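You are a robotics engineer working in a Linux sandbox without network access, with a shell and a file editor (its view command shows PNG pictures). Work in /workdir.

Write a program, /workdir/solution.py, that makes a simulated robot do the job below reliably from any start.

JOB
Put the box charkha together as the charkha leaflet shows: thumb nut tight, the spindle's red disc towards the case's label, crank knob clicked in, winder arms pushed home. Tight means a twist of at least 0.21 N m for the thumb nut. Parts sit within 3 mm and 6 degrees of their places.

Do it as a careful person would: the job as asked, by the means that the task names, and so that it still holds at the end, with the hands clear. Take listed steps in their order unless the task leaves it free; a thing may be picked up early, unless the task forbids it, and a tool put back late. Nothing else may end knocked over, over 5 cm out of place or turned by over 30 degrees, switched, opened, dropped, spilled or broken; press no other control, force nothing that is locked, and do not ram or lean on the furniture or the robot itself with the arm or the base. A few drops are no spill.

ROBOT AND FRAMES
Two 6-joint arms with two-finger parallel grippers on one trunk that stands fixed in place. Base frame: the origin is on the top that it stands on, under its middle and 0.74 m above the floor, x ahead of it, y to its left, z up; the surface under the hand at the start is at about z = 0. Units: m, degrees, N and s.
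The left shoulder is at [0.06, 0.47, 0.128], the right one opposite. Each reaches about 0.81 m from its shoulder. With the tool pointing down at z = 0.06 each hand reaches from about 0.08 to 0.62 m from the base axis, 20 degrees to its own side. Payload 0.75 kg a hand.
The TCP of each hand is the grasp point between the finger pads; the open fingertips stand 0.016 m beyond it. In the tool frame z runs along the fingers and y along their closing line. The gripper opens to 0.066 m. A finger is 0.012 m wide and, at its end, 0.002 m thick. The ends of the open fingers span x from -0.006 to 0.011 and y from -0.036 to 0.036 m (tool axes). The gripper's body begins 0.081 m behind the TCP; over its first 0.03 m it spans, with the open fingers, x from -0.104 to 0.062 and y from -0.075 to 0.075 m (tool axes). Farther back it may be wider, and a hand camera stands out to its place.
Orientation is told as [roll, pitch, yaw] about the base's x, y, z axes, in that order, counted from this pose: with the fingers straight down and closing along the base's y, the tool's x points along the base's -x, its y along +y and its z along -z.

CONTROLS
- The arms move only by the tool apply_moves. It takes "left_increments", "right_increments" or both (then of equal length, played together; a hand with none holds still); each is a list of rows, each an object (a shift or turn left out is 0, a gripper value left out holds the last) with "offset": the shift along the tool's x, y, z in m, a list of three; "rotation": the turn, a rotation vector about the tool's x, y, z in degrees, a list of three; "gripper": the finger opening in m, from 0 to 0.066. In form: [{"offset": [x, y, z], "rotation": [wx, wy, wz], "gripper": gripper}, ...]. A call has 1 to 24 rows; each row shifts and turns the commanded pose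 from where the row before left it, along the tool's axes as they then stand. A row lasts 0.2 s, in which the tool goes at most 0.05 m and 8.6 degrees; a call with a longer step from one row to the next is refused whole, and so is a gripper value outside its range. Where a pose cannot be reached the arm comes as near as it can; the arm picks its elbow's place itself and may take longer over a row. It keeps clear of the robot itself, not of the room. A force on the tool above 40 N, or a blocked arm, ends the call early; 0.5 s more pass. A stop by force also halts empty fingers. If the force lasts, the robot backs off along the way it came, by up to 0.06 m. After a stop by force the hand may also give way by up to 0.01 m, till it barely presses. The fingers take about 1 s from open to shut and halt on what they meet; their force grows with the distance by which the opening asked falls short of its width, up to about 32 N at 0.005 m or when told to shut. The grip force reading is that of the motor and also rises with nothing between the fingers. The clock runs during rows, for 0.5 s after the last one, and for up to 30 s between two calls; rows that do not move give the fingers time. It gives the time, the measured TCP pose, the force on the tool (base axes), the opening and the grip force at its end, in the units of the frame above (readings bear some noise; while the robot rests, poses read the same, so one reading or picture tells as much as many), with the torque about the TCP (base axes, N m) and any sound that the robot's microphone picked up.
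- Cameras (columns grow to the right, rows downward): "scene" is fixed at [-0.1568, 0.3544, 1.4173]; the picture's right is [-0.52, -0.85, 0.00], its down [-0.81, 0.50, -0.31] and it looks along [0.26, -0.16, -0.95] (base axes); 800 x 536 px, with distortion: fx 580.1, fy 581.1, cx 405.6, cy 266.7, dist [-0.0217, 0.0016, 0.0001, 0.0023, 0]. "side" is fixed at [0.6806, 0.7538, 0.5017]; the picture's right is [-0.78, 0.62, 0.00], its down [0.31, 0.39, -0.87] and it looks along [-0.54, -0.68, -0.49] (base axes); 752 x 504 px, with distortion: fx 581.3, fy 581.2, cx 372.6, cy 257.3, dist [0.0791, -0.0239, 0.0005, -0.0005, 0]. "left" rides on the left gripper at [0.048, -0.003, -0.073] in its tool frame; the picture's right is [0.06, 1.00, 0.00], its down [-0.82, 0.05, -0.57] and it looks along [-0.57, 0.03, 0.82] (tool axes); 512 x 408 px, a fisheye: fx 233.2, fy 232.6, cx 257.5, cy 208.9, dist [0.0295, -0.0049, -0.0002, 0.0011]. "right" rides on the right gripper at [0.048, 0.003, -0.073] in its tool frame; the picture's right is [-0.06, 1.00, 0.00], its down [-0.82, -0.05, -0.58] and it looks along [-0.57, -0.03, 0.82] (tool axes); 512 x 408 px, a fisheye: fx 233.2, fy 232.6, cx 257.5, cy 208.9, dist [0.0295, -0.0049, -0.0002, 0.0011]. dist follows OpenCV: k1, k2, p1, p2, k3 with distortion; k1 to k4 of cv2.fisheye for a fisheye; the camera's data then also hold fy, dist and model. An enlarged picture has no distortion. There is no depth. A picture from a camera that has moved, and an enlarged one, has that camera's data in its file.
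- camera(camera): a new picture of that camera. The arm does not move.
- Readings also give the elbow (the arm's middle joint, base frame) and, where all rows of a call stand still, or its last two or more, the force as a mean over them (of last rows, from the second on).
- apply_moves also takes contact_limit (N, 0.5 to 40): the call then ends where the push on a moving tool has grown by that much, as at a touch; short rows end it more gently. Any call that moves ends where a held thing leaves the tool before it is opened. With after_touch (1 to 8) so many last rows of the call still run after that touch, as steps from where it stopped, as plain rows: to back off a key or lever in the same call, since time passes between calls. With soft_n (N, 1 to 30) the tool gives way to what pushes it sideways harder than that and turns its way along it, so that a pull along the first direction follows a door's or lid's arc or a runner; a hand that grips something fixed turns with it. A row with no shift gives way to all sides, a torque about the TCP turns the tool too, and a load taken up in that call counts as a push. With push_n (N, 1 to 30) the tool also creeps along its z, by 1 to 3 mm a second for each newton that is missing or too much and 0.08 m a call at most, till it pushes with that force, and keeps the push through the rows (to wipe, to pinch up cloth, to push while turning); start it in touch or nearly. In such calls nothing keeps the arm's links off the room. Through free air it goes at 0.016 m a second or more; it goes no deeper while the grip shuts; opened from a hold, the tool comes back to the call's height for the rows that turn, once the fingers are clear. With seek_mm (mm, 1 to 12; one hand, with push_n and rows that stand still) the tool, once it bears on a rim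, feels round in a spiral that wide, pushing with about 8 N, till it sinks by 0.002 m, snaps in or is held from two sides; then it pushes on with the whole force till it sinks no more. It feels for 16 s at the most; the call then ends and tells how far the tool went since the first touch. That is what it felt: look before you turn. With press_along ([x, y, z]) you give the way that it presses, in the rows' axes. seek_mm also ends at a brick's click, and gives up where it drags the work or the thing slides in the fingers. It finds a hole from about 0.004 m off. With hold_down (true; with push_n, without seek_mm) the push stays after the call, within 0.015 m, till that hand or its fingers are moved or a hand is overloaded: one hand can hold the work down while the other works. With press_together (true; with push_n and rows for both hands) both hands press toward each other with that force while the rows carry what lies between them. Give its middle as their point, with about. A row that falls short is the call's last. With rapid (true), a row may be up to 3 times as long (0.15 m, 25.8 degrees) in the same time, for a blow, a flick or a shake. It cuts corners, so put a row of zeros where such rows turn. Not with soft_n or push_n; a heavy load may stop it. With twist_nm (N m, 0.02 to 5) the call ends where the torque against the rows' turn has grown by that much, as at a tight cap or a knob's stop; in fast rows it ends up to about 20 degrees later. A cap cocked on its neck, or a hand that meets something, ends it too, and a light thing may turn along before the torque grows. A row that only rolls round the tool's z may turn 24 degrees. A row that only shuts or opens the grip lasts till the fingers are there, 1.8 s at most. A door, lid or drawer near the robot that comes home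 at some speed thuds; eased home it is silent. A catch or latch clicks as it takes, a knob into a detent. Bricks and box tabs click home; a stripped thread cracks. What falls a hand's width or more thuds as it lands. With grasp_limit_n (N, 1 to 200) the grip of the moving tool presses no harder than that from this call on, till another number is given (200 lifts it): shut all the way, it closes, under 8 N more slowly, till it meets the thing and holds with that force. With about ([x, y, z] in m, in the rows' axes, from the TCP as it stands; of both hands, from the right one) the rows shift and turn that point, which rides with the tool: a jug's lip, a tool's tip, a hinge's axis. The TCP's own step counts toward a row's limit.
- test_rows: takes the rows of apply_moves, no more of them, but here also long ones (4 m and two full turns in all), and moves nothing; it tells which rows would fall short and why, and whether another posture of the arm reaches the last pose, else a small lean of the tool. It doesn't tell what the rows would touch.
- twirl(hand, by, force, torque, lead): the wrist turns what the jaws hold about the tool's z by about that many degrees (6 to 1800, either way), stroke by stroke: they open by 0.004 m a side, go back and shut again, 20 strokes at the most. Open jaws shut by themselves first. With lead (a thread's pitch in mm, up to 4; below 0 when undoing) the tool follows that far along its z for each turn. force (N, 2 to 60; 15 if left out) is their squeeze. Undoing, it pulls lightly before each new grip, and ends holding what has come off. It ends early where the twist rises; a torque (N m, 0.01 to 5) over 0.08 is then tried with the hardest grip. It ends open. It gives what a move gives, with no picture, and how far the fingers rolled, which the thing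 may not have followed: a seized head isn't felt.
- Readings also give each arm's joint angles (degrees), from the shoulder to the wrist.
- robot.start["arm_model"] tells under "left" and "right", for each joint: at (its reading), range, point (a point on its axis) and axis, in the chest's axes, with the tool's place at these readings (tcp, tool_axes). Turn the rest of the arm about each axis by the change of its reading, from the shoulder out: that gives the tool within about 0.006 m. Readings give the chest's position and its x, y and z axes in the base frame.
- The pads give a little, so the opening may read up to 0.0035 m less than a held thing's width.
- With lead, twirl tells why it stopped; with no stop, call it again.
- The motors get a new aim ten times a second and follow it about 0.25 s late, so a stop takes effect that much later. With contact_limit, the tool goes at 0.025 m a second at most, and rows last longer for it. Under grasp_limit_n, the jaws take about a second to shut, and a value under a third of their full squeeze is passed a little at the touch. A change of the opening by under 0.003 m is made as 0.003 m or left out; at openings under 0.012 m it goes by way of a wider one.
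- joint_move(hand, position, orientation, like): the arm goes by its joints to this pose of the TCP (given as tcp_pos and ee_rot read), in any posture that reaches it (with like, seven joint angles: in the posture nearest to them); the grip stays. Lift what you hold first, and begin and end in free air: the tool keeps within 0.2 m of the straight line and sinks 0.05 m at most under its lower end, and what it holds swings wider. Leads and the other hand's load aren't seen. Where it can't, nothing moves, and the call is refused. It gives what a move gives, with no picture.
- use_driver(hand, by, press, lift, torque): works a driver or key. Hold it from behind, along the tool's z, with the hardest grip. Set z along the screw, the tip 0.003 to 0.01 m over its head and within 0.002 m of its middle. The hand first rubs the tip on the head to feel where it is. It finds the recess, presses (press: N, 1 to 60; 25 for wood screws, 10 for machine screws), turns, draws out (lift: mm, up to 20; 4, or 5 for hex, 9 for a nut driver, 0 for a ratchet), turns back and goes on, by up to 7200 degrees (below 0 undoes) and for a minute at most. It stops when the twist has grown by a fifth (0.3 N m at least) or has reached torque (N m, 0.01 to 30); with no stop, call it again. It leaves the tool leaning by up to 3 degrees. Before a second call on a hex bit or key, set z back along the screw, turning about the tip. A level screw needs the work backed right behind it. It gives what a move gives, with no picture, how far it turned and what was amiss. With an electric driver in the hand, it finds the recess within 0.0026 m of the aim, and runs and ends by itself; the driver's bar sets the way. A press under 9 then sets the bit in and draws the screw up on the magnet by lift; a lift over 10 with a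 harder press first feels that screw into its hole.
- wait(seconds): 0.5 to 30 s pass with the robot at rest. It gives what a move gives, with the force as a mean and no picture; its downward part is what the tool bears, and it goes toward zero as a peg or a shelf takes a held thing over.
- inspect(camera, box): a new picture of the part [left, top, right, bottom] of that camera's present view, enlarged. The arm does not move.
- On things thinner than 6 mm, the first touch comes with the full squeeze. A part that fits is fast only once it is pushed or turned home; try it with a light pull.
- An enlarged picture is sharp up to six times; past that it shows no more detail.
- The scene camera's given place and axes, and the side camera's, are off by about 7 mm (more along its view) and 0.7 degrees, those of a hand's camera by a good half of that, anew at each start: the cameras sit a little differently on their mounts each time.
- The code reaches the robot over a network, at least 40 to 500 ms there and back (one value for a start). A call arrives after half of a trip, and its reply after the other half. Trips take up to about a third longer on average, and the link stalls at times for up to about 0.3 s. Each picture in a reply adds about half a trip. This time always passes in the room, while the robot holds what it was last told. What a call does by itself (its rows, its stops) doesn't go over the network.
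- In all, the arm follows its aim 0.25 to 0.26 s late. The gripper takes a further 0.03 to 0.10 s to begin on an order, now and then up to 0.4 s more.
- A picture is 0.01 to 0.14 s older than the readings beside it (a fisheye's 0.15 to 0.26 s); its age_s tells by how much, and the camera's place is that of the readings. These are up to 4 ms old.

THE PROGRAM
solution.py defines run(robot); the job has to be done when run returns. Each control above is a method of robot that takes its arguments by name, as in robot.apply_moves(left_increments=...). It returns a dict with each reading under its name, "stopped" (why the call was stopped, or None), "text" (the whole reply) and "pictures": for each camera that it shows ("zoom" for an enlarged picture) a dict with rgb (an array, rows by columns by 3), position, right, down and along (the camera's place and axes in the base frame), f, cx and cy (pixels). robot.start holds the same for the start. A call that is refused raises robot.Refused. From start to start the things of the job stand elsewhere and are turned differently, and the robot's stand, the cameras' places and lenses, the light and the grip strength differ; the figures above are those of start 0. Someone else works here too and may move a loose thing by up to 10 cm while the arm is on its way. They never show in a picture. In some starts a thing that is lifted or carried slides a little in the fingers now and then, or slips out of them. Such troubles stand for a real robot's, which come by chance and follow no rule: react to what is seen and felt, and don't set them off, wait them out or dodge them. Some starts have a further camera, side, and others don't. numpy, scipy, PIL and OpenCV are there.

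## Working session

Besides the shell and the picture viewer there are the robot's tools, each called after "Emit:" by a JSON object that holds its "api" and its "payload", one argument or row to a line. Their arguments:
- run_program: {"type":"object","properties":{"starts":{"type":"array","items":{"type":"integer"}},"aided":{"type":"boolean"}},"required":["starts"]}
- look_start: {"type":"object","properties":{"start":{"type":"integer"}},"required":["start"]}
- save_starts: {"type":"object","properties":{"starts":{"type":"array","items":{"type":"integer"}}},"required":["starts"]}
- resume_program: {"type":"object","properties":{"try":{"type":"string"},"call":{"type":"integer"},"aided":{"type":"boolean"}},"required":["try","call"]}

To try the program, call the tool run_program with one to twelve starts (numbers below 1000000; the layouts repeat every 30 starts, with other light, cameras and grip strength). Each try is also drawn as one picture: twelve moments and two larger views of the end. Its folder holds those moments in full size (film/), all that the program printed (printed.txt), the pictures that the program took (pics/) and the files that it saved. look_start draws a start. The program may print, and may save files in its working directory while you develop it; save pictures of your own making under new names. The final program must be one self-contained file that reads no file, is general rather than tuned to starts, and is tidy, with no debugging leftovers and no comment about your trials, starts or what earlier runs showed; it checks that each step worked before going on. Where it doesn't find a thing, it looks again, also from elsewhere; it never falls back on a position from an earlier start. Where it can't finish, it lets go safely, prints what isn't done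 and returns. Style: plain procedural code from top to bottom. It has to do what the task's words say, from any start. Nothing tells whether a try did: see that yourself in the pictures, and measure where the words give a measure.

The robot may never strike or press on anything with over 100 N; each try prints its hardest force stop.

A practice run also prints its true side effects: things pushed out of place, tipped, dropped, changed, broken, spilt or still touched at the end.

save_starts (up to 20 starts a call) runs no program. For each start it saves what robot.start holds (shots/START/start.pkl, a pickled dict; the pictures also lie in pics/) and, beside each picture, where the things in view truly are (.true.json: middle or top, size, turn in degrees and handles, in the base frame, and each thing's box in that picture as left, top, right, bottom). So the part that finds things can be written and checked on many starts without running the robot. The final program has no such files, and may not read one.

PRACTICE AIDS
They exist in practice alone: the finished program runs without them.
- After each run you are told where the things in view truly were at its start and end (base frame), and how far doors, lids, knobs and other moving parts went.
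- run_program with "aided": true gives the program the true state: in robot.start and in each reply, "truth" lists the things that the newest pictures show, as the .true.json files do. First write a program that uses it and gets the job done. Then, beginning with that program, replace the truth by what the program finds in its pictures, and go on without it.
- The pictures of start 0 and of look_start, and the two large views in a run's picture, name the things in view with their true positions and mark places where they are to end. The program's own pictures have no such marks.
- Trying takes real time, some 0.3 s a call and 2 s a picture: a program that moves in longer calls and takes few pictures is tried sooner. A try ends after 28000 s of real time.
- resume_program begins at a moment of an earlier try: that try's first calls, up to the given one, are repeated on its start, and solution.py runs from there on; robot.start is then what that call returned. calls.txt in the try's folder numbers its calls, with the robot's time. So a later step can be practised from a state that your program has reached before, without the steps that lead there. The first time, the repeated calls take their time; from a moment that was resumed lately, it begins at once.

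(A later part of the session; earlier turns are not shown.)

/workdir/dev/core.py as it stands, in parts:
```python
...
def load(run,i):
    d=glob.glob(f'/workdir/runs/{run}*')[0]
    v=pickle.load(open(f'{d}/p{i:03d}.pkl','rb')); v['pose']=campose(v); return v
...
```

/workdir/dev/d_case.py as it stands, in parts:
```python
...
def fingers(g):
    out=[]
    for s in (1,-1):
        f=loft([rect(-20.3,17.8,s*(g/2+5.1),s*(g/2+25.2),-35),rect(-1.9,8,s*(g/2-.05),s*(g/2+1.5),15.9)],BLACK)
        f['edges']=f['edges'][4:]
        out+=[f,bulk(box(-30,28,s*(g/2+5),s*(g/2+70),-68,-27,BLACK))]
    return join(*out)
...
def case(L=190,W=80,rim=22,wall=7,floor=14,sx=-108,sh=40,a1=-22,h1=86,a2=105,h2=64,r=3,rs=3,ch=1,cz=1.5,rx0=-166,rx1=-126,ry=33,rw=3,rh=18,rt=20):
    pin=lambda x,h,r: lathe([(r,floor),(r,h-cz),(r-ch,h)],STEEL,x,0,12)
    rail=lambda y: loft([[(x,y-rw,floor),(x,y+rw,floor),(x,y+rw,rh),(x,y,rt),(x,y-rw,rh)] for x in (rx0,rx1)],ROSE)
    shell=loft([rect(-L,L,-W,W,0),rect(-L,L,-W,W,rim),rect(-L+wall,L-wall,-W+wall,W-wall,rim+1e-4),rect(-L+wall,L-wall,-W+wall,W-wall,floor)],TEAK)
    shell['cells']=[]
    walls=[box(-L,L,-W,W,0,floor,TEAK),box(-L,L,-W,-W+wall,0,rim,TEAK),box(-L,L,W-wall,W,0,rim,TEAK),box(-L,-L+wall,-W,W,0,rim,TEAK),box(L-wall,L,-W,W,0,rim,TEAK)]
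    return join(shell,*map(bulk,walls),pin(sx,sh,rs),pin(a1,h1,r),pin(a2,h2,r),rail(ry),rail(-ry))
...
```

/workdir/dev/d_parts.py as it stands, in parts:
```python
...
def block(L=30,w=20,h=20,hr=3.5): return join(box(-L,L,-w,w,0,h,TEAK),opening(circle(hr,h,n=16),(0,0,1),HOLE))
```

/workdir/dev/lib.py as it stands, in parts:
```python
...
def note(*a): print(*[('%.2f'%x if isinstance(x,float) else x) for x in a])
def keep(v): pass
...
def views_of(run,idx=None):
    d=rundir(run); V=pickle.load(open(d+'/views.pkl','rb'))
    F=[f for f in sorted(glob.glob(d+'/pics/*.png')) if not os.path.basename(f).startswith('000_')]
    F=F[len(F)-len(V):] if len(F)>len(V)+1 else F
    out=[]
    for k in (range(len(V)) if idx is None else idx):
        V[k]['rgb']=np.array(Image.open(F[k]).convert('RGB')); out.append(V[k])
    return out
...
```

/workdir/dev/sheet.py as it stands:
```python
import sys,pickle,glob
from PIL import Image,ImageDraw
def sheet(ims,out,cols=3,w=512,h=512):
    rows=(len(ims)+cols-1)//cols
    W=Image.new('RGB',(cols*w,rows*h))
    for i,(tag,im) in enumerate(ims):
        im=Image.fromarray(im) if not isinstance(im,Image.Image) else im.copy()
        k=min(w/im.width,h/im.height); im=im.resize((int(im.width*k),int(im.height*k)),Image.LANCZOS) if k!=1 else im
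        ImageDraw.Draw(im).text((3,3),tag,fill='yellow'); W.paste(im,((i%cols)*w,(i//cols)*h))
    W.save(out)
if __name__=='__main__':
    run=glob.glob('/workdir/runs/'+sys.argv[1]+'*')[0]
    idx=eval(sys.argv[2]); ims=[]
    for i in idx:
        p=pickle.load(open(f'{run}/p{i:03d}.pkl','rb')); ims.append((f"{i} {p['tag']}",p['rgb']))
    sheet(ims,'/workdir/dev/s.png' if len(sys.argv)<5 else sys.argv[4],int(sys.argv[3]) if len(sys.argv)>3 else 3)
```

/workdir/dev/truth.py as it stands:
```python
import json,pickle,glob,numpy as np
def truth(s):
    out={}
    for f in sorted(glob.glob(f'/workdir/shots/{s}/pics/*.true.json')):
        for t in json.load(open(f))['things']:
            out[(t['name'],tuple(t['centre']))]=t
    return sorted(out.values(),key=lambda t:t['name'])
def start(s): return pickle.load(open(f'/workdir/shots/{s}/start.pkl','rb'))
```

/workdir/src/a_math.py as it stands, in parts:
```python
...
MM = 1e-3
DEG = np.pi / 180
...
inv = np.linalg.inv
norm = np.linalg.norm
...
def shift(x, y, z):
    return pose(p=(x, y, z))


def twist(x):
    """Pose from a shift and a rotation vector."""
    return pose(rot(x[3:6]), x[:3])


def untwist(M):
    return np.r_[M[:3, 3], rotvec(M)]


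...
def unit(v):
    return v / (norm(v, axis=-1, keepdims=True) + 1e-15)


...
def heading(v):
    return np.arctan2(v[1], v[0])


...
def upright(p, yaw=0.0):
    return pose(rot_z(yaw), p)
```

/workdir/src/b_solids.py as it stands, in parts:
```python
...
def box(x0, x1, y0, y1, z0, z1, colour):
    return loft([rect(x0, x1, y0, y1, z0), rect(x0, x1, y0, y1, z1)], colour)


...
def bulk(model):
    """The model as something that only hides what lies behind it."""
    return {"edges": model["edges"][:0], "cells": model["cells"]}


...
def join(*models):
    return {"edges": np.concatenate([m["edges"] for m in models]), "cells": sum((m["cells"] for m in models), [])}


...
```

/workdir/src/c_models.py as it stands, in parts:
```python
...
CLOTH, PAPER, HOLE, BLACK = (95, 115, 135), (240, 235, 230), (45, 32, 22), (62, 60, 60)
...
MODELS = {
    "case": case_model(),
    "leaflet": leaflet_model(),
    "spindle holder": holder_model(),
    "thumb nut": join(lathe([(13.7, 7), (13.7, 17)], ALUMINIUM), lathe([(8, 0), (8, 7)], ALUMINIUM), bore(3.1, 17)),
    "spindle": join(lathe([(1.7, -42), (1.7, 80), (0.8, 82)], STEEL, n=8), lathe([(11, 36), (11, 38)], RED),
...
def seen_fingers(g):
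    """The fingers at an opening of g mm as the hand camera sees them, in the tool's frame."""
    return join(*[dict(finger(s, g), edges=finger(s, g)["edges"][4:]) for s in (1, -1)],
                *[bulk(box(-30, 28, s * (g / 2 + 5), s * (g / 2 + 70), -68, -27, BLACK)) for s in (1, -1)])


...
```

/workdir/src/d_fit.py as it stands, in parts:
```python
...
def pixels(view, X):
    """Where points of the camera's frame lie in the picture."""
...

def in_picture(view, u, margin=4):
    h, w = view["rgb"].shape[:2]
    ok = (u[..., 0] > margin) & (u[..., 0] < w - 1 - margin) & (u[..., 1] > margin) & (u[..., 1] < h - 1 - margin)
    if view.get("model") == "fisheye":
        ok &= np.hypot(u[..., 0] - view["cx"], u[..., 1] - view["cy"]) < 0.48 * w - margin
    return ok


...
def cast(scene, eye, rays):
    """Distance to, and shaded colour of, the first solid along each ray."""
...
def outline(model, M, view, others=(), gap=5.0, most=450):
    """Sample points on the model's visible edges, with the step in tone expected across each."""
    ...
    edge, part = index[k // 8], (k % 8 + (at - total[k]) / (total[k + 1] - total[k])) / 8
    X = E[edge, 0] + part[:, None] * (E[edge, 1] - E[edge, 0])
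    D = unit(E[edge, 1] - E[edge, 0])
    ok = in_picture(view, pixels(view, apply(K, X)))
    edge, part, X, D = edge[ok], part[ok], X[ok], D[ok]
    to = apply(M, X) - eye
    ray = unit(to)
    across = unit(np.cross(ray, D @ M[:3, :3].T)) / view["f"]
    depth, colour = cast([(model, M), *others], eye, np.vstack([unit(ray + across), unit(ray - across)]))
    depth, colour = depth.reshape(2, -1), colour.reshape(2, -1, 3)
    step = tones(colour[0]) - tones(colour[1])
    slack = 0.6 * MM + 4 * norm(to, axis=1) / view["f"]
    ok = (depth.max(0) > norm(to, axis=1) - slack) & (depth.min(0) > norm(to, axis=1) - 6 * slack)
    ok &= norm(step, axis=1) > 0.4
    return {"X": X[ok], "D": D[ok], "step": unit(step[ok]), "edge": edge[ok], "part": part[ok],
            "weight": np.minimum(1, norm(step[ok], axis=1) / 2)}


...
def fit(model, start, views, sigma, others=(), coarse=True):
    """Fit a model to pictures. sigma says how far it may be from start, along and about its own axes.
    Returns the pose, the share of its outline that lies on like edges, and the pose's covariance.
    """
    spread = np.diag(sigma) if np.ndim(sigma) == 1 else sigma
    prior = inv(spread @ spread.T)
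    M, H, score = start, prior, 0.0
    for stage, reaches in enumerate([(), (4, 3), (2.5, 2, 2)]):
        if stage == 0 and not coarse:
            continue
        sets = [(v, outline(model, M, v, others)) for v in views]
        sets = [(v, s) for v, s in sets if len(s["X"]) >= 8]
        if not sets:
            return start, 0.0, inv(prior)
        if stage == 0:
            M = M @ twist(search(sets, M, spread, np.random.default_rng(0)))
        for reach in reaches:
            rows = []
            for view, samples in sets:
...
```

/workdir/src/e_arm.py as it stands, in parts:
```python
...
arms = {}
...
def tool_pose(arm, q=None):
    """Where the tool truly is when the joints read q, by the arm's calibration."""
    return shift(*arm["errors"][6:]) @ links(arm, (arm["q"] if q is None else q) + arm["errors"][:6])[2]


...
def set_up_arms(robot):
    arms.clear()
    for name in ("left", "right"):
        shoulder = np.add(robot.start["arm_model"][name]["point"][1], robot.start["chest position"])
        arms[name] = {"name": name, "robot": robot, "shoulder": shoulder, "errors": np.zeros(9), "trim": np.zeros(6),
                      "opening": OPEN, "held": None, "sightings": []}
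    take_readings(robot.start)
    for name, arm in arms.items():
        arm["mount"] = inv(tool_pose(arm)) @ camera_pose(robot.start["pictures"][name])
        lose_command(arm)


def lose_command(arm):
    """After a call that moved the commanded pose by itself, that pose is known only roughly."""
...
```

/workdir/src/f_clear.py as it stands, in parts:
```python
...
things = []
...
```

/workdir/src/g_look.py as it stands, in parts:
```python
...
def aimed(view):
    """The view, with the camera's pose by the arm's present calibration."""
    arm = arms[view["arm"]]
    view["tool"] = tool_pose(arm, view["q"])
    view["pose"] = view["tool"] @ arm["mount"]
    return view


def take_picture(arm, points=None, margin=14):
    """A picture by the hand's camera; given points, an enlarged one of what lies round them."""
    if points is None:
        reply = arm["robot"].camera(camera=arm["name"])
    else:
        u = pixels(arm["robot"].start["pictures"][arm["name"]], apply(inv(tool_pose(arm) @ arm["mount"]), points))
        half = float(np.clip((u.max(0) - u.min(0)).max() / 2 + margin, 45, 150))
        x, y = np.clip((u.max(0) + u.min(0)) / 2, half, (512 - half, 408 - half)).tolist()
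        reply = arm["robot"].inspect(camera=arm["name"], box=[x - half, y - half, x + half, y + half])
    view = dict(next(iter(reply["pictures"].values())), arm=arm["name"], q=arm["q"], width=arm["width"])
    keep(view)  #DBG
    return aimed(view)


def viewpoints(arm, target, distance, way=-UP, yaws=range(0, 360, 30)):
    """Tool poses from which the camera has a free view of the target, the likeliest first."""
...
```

```bash
cd /workdir; python3 - <<'E'
p='/workdir/src/d_fit.py'; s=open(p).read()
s=s.replace('''    depth, colour = cast([(model, M), *others], eye, np.vstack([unit(ray + across), unit(ray - across)]))
''','''    scene = [(model, M), *others, *[hider for hider in view["hiders"] if hider[0] is not model]]
    depth, colour = cast(scene, eye, np.vstack([unit(ray + across), unit(ray - across)]))
''')
s=s.replace('''sets = [(v, outline(model, M, v, others)) for v in views]''','''sets = [(v, outline(v.get("subject", model), M, v, others)) for v in views]''')
s=s.replace('''def in_picture(view, u, margin=4):''','''def pixel_rays(view):
    """The direction of each pixel of a fisheye picture, in the camera's frame."""
    h, w = view["rgb"].shape[:2]
    x, y = np.meshgrid((np.arange(w) - view["cx"]) / view["f"], (np.arange(h) - view["cy"]) / view["fy"])
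    r, t = np.hypot(x, y) + 1e-12, np.linspace(0, 1.55, 300)
    t = np.interp(r, (pixels(view, np.c_[np.sin(t), 0 * t, np.cos(t)])[:, 0] - view["cx"]) / view["f"], t)
    return np.stack([np.sin(t) * x / r, np.sin(t) * y / r, np.cos(t)], -1).astype(np.float32)


def in_picture(view, u, margin=4):''')
open(p,'w').write(s)
p='/workdir/src/g_look.py'; s=open(p).read()
s=s.replace('''    view["pose"] = view["tool"] @ arm["mount"]
''','''    view["pose"] = view["tool"] @ arm["mount"]
    view["hiders"] = [(model, view["tool"] @ M) for model, M in view["hand"]]
''')
s=s.replace('''    keep(view)  #DBG
''','''    keep(view)  #DBG
    view["hand"] = [(seen_fingers(round(arm["width"])), np.eye(4))]
    if arm["held"]:
        view["hand"].append((MODELS[arm["held"]["kind"]], arm["held"]["grip"]))
''')
open(p,'w').write(s)
p='/workdir/src/e_arm.py'; s=open(p).read()
s=s.replace('''        lose_command(arm)


def lose_command''','''        arm["rays"] = pixel_rays(robot.start["pictures"][name])
        lose_command(arm)


def lose_command''')
open(p,'w').write(s)
E
cat > src/h_calib.py <<'E'
# ---------------------------------------------------------------- calibrating the arms

BACKDROP = [(bulk(box(-900, 900, -900, 900, 300, 310, (340, 340, 340))), np.eye(4))]
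ERROR_SPREAD = np.r_[np.radians([2, 2, 2, 2, 2, 2]), np.full(3, 6 * MM)]


def fit_mount(arm, views):
    """Find where the camera sits on the hand from pictures of the fingers. Returns how well they fit."""
    views = [dict(v, pose=arm["mount"], hiders=[], subject=seen_fingers(round(v["width"], 1))) for v in views]
    sigma = [4 * MM] * 3 + [0.25 * DEG] * 3
    tries = [fit(None, shift(0, 0, z * MM), views, sigma, BACKDROP) for z in (0, -4, 4)]
    M, score, _ = max(tries, key=lambda t: t[1])
    note("mount", arm["name"], untwist(M) / MM, [round(t[1], 2) for t in tries])  #DBG
    if score > 0.5:
        arm["mount"] = inv(M) @ arm["mount"]
    return score


def about_camera(view, M, shift_sigma, turn_sigma):
    """The spread of a model's pose M that comes from doubt about the camera's place and direction."""
    K = inv(M) @ view["pose"]
    R = K[:3, :3]
    return np.block([[R * shift_sigma, np.cross(K[:3, 3], R.T).T * turn_sigma], [0 * R, R * turn_sigma]])


def sight_case(view, case, doubt, others=(), zooms=()):
    """Fit the case in one view and keep the result for calibrating. Returns the fit's score."""
    M = case["pose"]
    for k in (doubt, doubt / 3) if doubt > 1 else (doubt,):
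        M, score, cov = fit(MODELS["case"], M, [view, *zooms], about_camera(view, M, 2.5 * MM * k, 0.6 * DEG * k), others)
    if score > 0.55:
        play_in_joints = about_camera(view, M, 0.6 * MM, 0.12 * DEG)
        weight = inv(np.linalg.cholesky(2 * cov + play_in_joints @ play_in_joints.T))
        arms[view["arm"]]["sightings"].append((view["q"], inv(view["tool"]) @ M, weight))
    return score


def misfits(arm, errors, case_pose):
    trial = dict(arm, errors=errors)
    out = [weight @ untwist(inv(tool_pose(trial, q) @ seen) @ case_pose) for q, seen, weight in arm["sightings"]]
    return np.concatenate([errors / ERROR_SPREAD] + [r / (1 + r @ r / 16) ** 0.4 for r in out])


def calibrate_arm(arm, case):
    """Fit the arm's joint offsets and the shift of its base to its sightings of the case."""
    arm["errors"] = least_squares(lambda e: misfits(arm, e, case["pose"]), arm["errors"], x_scale=ERROR_SPREAD,
                                  ftol=1e-4).x


def calibrate_both(case):
    """The same for both arms at once, with the place of the case free as well."""
    def case_pose(x):
        return upright((x[18], x[19], 0), x[20])

    left, right, M = arms["left"], arms["right"], case["pose"]
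    x = least_squares(lambda x: np.r_[misfits(left, x[:9], case_pose(x)), misfits(right, x[9:18], case_pose(x))],
                      np.r_[left["errors"], right["errors"], M[:2, 3], heading(M[:, 0])], ftol=1e-4).x
    left["errors"], right["errors"], case["pose"] = x[:9], x[9:18], case_pose(x)


E
cat >> dev/lib.py <<'E'
from truth import truth,start as start_of
def fake(run):
    V=views_of(run); arms.clear(); things.clear()
    for v in V:
        if v['arm'] not in arms and v.get('model')=='fisheye':
            arms[v['arm']]={'name':v['arm'],'shoulder':v['shoulder'],'errors':v['errors'].copy(),'mount':v['mount'],'sightings':[],'held':None,'rays':pixel_rays(v),'q':v['q'],'trim':np.zeros(6),'width':66,'opening':66}
    for v in V:
        v.setdefault('hand',[(seen_fingers(round(v['width'])),np.eye(4))]); aimed(v)
    return V
CASE={1:(.3,.18),6:(.3,.08)}
def true_case(s):
    c=[t for t in truth(s%30) if 'case' in t['name']]
    return upright([*(c[0]['centre'][:2] if c else CASE[s%30]),0],-np.pi/2)
S13=[0,1,6,9,14,15,17,21,26,29]
E
cat > dev/t_cal.py <<'E'
from lib import *
out={}
for s in S13:
    V=fake(f'013_start{s}'); t0=time.time()
    for h in arms: fit_mount(arms[h],[v for v in V if v['arm']==h][:4])
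    W=[aimed(v) for v in V if v.get('model')=='fisheye' and v['width']>60]
    T=true_case(s); case={'pose':T@twist([.015,-.012,0,0,0,.05])}
    for doubt in (5,1.5,.7):
        for a in arms.values(): a['sightings']=[]
        sc=[sight_case(aimed(v),case,doubt) for v in W]
        calibrate_both(case)
        print(s,doubt,' '.join('%2d'%(x*100) for x in sc),untwist(inv(T)@case['pose'])[[0,1,5]]*[1e3,1e3,57],'%.1f'%(time.time()-t0))
    for a in arms.values():
        r=misfits(a,a['errors'],case['pose'])[9:].reshape(-1,6)
        print('   ',np.degrees(a['errors'][:6]),a['errors'][6:]*1e3,np.round(norm(r,axis=1),1))
    out[s]=({h:(a['errors'],a['mount']) for h,a in arms.items()},case['pose'])
pickle.dump(out,open('cal13.pkl','wb'))
E
cd dev; timeout 550 python3 t_cal.py
```

```text
mount right [-1.28 -3.69  1.84  7.25  2.71 -4.35] [np.float64(0.87), np.float64(0.88), np.float64(0.87)]
mount left [ 3.38  2.26  4.13  6.62 -4.45  2.61] [np.float64(0.77), np.float64(0.77), np.float64(0.77)]
0 5 78  0 72 85  0  0 76 80 84 76 72 71  0 72 97  0  0 86 72 77 76 75 [-1.05 -5.07 -0.47] 1.3
0 1.5 75  0 74 84  0  0 79 79 84 80 73 73  0 74 96  0  0 86 72 77 76 74 [-1.27 -4.95 -0.5 ] 2.0
0 0.7 78  0 74 84  0  0 77 79 84 81 73 75  0 77 95  0  0 84 73 79 76 74 [-1.51 -4.72 -0.52] 2.4
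    [-1.36  0.07 -0.24  3.38  3.43  0.66] [ 1.31 -1.79 -2.34] [0.8 1.1 1.1 1.  1.7 0.7 2.2 1.5]
    [-1.02 -0.28 -0.12  1.73  0.34 -2.37] [-1.3   1.79 -4.49] [1.2 1.3 1.1 0.8 1.3 0.8 1.2 1.1]
mount right [-4.4   2.88  2.51 -0.88 -1.56 -2.45] [np.float64(0.88), np.float64(0.88), np.float64(0.88)]
mount left [-3.49 -0.38  2.06 -3.7  -3.41 -0.32] [np.float64(0.84), np.float64(0.41), np.float64(0.84)]
1 5 98  0 93 99  0 100 75 80 90 77 75 75 77 81 81  0 98 81 80 84 73 71 [ 2.28  2.57 -0.22] 1.2
1 1.5 99  0 96 99  0 100 75 84 92 77 74 76 82 84 83  0 100 81 79 83 74 72 [ 1.8   2.63 -0.24] 1.8
1 0.7 96  0 93 99  0 100 75 82 91 77 74 75 80 83 81  0 100 81 80 83 73 72 [ 1.76  2.58 -0.26] 2.2
    [ 0.57  0.7  -0.28 -2.33  0.05  0.12] [ 0.18  1.42 -2.54] [0.3 0.7 0.4 1.3 0.9 0.5 0.5 1.5 1.4]
    [-0.89  0.38 -0.17  2.01 -1.25  0.99] [-0.18 -1.42 -2.86] [0.7 0.8 1.2 1.7 0.9 1.2 1.1 1.1 0.6 1.1]
mount right [-2.71 -0.42 -0.63 -3.58  1.16  4.06] [np.float64(0.76), np.float64(0.74), np.float64(0.76)]
mount left [-1.82  5.03  5.88 -2.07 -2.78  5.88] [np.float64(0.79), np.float64(0.79), np.float64(0.79)]
6 5 100  0 99 85  0  0 76 80 82 77 73 90 77 98 84  0 100 77 84 81 77 78 [-2.29 -4.25  0.51] 1.2
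6 1.5 100  0 99 82  0 97 76 84 82 77 73 90 88 97 85 100 100 77 85 81 78 77 [-2.54 -4.5   0.49] 1.9
6 0.7 100  0 99 83  0 97 76 83 82 77 73 93 88 96 86 100 100 78 84 81 78 77 [-2.48 -4.46  0.49] 2.3
    [-0.64 -0.    0.02  3.41 -0.15 -1.8 ] [-0.05 -2.03 -3.02] [0.6 1.  0.8 0.6 1.2 1.1 0.8 1.5 1.4]
    [ 0.72 -0.32  0.34 -0.97  1.75  0.39] [ 0.05  2.03 -3.8 ] [1.5 0.5 0.6 0.6 0.2 0.6 1.  1.3 0.4 1.1 0.8]
mount right [ 3.62  0.63 -1.03  4.47  0.37 -6.5 ] [np.float64(0.73), np.float64(0.73), np.float64(0.73)]
mount left [-0.25  1.06 -5.2  10.98 -5.36 -3.36] [np.float64(0.79), np.float64(0.79), np.float64(0.79)]
9 5 97 96 99 83  0  0 79 86 81 78 75 87  0 75 85  0  0 84 82 82 77 75 [ 3.98 -1.31 -0.35] 1.3
9 1.5 96 95 99 82  0 100 79 87 83 79 76 89 93 77 88  0 100 83 82 81 76 76 [ 4.02 -1.47 -0.39] 2.1
9 0.7 96 95 99 83  0 100 81 88 81 78 76 88 93 77 88  0 100 84 82 82 77 76 [ 4.12 -1.17 -0.41] 2.5
    [-0.57  0.28  0.32  0.52  0.98 -1.82] [-0.33 -2.61 -0.38] [0.7 0.4 0.5 0.8 0.8 0.9 1.4 0.7 1.3 1.3]
    [ 1.18 -0.32 -0.3  -5.15 -0.06  1.45] [ 0.34  2.61 -4.66] [0.9 1.  1.5 1.5 0.8 1.6 1.3 1.2 1.3 2.1]
mount right [ 4.48  1.17 -2.84 -3.67  0.16 -1.96] [np.float64(0.89), np.float64(0.9), np.float64(0.89)]
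mount left [-5.43  0.43  2.02  3.65 -2.34  3.95] [np.float64(0.78), np.float64(0.78), np.float64(0.78)]
14 5 95  0 100 85  0  0 79 88 86 80 75 79 75 92 91  0 100 75 78 75 78 78 [-3.38 -1.81  0.72] 1.2
14 1.5 95 91 99 81  0 100 77 89 86 79 75 83 94 95 95 100 100 76 78 78 78 77 [-3.84 -2.07  0.7 ] 1.9
14 0.7 96 93 99 80  0 100 78 90 85 79 75 83 92 97 94 100 100 78 79 77 78 79 [-3.81 -1.79  0.69] 2.3
    [ 0.12  0.05 -0.07  1.44 -1.44 -2.21] [ 0.04  0.   -2.16] [0.7 0.5 1.  0.8 0.2 1.3 1.4 1.1 1.3 2.1]
    [-0.2   0.19 -0.33  2.55  2.25  0.11] [-0.04 -0.   -4.3 ] [1.4 1.2 0.8 1.2 0.3 0.5 0.7 1.3 0.3 1.1 0.5]
mount right [ 2.02 -0.13 -2.52 -1.61  1.7   3.25] [np.float64(0.93), np.float64(0.92), np.float64(0.93)]
mount left [-0.46  0.65 -1.29 11.18 -4.61  0.76] [np.float64(0.77), np.float64(0.77), np.float64(0.77)]
15 5 83 85 77 85  0  0 77 79 83 71 70 73  0 71 99  0  0 77 74 75 74 75 [-0.05  2.55 -0.17] 1.2
15 1.5 79 94 79 82  0  0 78 79 82 72 72 76 100 73 97  0  0 77 75 76 73 74 [-0.25  2.79 -0.2 ] 1.9
15 0.7 79 93 78 82  0  0 78 79 82 73 71 76  0 71 97  0  0 79 75 75 73 74 [-0.52  3.03 -0.21] 2.2
    [-1.27 -0.28  0.4   3.66 -0.55  1.96] [ 0.73 -2.24 -0.91] [1.  0.5 0.7 0.9 0.7 1.1 0.9 1.2 1.2]
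    [-0.06 -0.14 -0.03 -0.66 -1.55  1.89] [-0.73  2.24 -4.91] [0.9 0.8 0.8 1.1 0.7 0.6 0.3 0.8]
mount right [ 1.77 -2.71  2.88  1.72  1.88 -4.29] [np.float64(0.93), np.float64(0.93), np.float64(0.93)]
mount left [ 5.02 -0.14 -0.47 -0.82 -3.02 -1.49] [np.float64(0.76), np.float64(0.76), np.float64(0.76)]
17 5 82  0 69 98  0  0 78 81 83 72 68 87  0 91 99  0  0 81 75 71 73 76 [ 2.43  0.57 -0.48] 1.1
17 1.5 69  0 69 98  0  0 79 81 84 72 69 87 90 88 97  0  0 81 75 72 73 76 [ 2.19  0.73 -0.5 ] 1.8
17 0.7 71  0 69 98  0  0 79 82 84 72 70 88 85 88 96  0  0 82 75 73 73 76 [ 2.01  0.84 -0.5 ] 2.1
    [ 0.05  0.03  0.1  -1.49  1.03  0.83] [ 0.52  0.75 -2.65] [0.4 0.4 0.8 0.5 1.  0.9 1.3 1.3]
    [-1.    0.17  0.04  1.35 -1.76  2.15] [-0.52 -0.75 -3.52] [0.7 0.4 0.5 0.4 0.6 1.  1.  0.9 0.9]
mount right [ 0.16  2.41  0.81 -0.12  2.58 -1.45] [np.float64(0.77), np.float64(0.7), np.float64(0.76)]
mount left [-2.88 -0.3   5.79 -2.47 -2.02  6.32] [np.float64(0.74), np.float64(0.73), np.float64(0.74)]
21 5 98  0 97 83  0  0 77 86 86 83 74 82 83 77 93  0 100 75 80 79 79 80 [ 0.86 -0.75 -0.56] 1.2
21 1.5 97  0 97 84  0 99 76 87 88 82 74 83 88 83 95  0 100 77 80 80 79 80 [ 0.62 -0.83 -0.61] 1.9
21 0.7 97  0 97 84 95 99 77 88 87 80 73 84 91 78 95  0 100 78 78 80 79 80 [ 0.44 -0.58 -0.64] 2.3
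    [-1.88 -0.19  0.25  4.16  2.15 -0.58] [ 1.71 -2.46 -2.96] [0.5 1.2 0.7 0.3 0.1 0.8 1.3 0.6 0.8 1.1]
    [-1.24  0.3  -0.62  1.67 -0.88 -0.45] [-1.71  2.46 -4.35] [0.9 0.8 1.6 1.9 1.1 1.5 1.1 1.2 1.1 0.9]
mount right [ 2.61  2.75 -4.34 -1.47  4.92  8.33] [np.float64(0.84), np.float64(0.84), np.float64(0.85)]
mount left [ 2.22 -4.11 -2.23  1.83 -4.07  9.8 ] [np.float64(0.9), np.float64(0.9), np.float64(0.9)]
26 5 85 91 81 86  0  0 80 78 81 73 74 78  0 71 99  0  0 85 79 75 71 74 [-0.73  0.61  0.17] 1.2
26 1.5 85 93 77 84  0  0 79 79 80 74 74 79 89 70 97  0  0 85 79 76 71 75 [-0.83  0.89  0.15] 1.8
26 0.7 82 92 77 85  0  0 79 79 80 75 74 79 96 69 94  0  0 85 79 76 72 76 [-1.2   1.01  0.13] 2.2
    [-0.21  0.21  0.46  1.39 -1.39 -2.56] [ 0.28 -0.08 -1.13] [0.9 0.5 0.6 0.8 1.3 0.4 0.8 1.8 1. ]
    [-0.31 -0.43  0.23  1.23 -0.48  3.03] [-0.28  0.08 -5.08] [0.9 0.7 0.8 1.4 1.  1.4 0.8 0.9 0.7]
mount right [ 5.07  0.25 -1.77  1.01  0.18 -1.18] [np.float64(0.88), np.float64(0.89), np.float64(0.89)]
mount left [-1.93 -4.26 -1.57  0.05 -2.44  3.56] [np.float64(0.79), np.float64(0.79), np.float64(0.79)]
29 5 82 84 72 99  0  0 83 77 82 75 72 72  0 70 99  0  0 77 75 77 70 75 [ 0.27 -3.92  0.13] 1.2
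29 1.5 81 87 73 99  0  0 85 78 82 75 74 70  0 69 98  0  0 78 75 77 71 76 [ 0.25 -3.8   0.1 ] 1.8
29 0.7 80 88 73 99  0  0 84 77 81 75 73 69 87 69 96  0  0 77 75 76 70 75 [ 0.06 -3.73  0.09] 2.1
    [ 0.54  0.47 -0.07 -0.92  0.44 -0.04] [-0.34 -0.16 -2.46] [0.5 0.4 0.9 0.7 0.7 0.6 1.4 1.3 0.7]
    [ 0.07 -0.51  0.27 -0.22  1.2   1.62] [ 0.34  0.16 -4.43] [0.8 0.6 0.9 1.1 0.8 1.4 0.5 1.  0.9]
```

```bash
cd /workdir; cat >> dev/lib.py <<'E'
def calibrated(s):
    V=fake(f'013_start{s}'); E,C=pickle.load(open('/workdir/dev/cal13.pkl','rb'))[s]
    for h,(e,m) in E.items(): arms[h]['errors']=e; arms[h]['mount']=m
    return [aimed(v) for v in V if v.get('model')=='fisheye' and v['width']>60],C
def true_things(s,C):
    K=C@inv(true_case(s)); out=[]
    for t in truth(s%30):
        if t['name'] not in MODELS or 'leaf' in t['name']: continue
        M=upright([*t['centre'][:2],0],t['yaw']*DEG)
        out.append((t['name'],K@M,t))
    return out
E
cat > dev/t_col.py <<'E'
from lib import *
import collections
D=collections.defaultdict(list); rng=np.random.default_rng(0)
def feats(v):
    g=np.log(cv2.GaussianBlur(v['rgb'],(0,0),.8).astype(np.float32)+8)
    F=np.stack([g.mean(2),g[...,0]-g[...,2],g[...,1]-(g[...,0]+g[...,2])/2],2)
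    top=F[:170,100:412].reshape(-1,3); b=top[top[:,1]<np.percentile(top[:,1],3)+.2]
    return F,np.median(b,0)
for s in S13:
    W,C=calibrated(s); T=true_things(s,C); cs=[]
    for v in W:
        F,c=feats(v); cs.append(c)
        R=arms[v['arm']]['rays'][:165].reshape(-1,3)@v['pose'][:3,:3].T; eye=v['pose'][:3,3]; f=(F[:165]-c).reshape(-1,3)
        ok=in_picture(v,np.stack(np.meshgrid(np.arange(512),np.arange(165)),-1).reshape(-1,2))
        anyhit=np.zeros(len(R),bool)
        for k,M,t in T+[('case',C,None)]:
            if k in('crank knob','spindle'): m=box(-50,50,-50,50,0,30,BLACK); M=M
            else: m=MODELS[k]
            hit=(cast([(m,M)],eye,R)[0]<5).reshape(165,512).astype(np.uint8)
            anyhit|=cv2.dilate(hit,np.ones((9,9))).ravel()>0
            e=(cv2.erode(hit,np.ones((3,3))).ravel()>0)&ok
            if e.sum() and k not in('crank knob','spindle'): D[k].append(f[e][rng.integers(0,e.sum(),40)])
        X=eye+R*(-eye[2]/R[:,2])[:,None]
        e=~anyhit&ok&(R[:,2]<0)&(X[:,0]>.0)&(X[:,0]<.48)&(X[:,1]>-.3)&(X[:,1]<.45)&(norm(X[:,:2],axis=1)>.12)&(norm(np.abs(X[:,:2])-(.06,.47),axis=1)>.25)
        if e.sum(): D['cloth'].append(f[e][rng.integers(0,e.sum(),400)])
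    cs=np.array(cs); print(s,cs[:11].mean(0),cs[:11].std(0),cs[11:].mean(0),cs[11:].std(0))
ims=[]
for k in ['cloth','thumb nut','brass bush','winder hub','winder arm','large wheel','case','knob block']:
    P=np.vstack(D[k]); im=np.zeros((400,400,3),np.uint8)
    for a in np.arange(-1,2.1,.5): im[:,int(100+a*140)%400]=60; im[int(220-a*140)%400,:]=60
    im[220,:]=im[:,100]=130
    for p in P: im[int(np.clip(220-p[0]*140,0,399)),int(np.clip(100+p[1]*140,0,399))]=(255,255,0)
    ims.append((k,im)); print(k,np.percentile(P[:,2],[1,50,99]))
sheet(ims,'s.png',4,400,400)
E
cd dev; python3 t_col.py
```

```text
0 [ 4.94 -0.26  0.02] [0.08 0.01 0.  ] [ 4.86 -0.2   0.01] [0.07 0.02 0.  ]
1 [ 4.95 -0.18 -0.01] [0.07 0.01 0.  ] [ 5.03 -0.27  0.01] [0.05 0.02 0.  ]
6 [ 5.03 -0.26  0.02] [0.05 0.01 0.  ] [ 4.98 -0.25  0.02] [0.05 0.01 0.  ]
9 [ 5.01 -0.35 -0.01] [0.05 0.01 0.  ] [ 4.87 -0.38  0.01] [0.04 0.02 0.  ]
14 [ 5.   -0.3  -0.02] [0.04 0.01 0.  ] [ 4.85 -0.18 -0.02] [0.07 0.01 0.  ]
15 [ 4.84 -0.15 -0.01] [0.07 0.01 0.  ] [ 5.06 -0.28 -0.  ] [0.06 0.02 0.  ]
17 [ 4.9  -0.23  0.  ] [0.07 0.01 0.  ] [ 4.95 -0.26  0.  ] [0.06 0.01 0.  ]
21 [ 5.11 -0.27 -0.01] [0.06 0.01 0.  ] [ 5.08 -0.33  0.02] [0.07 0.02 0.  ]
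26 [ 4.73 -0.2   0.02] [0.05 0.01 0.  ] [ 4.77 -0.21  0.01] [0.05 0.01 0.  ]
29 [ 4.86 -0.21 -0.  ] [0.07 0.01 0.  ] [ 4.87 -0.16 -0.  ] [0.07 0.01 0.  ]
cloth [-0.02  0.    0.02]
thumb nut [-0.01  0.02  0.05]
brass bush [-0.    0.14  0.33]
winder hub [-0.17 -0.13  0.02]
winder arm [-0.01  0.06  0.1 ]
large wheel [0.02 0.1  0.14]
case [-0.07 -0.02  0.02]
knob block [-0.08 -0.02  0.03]
```

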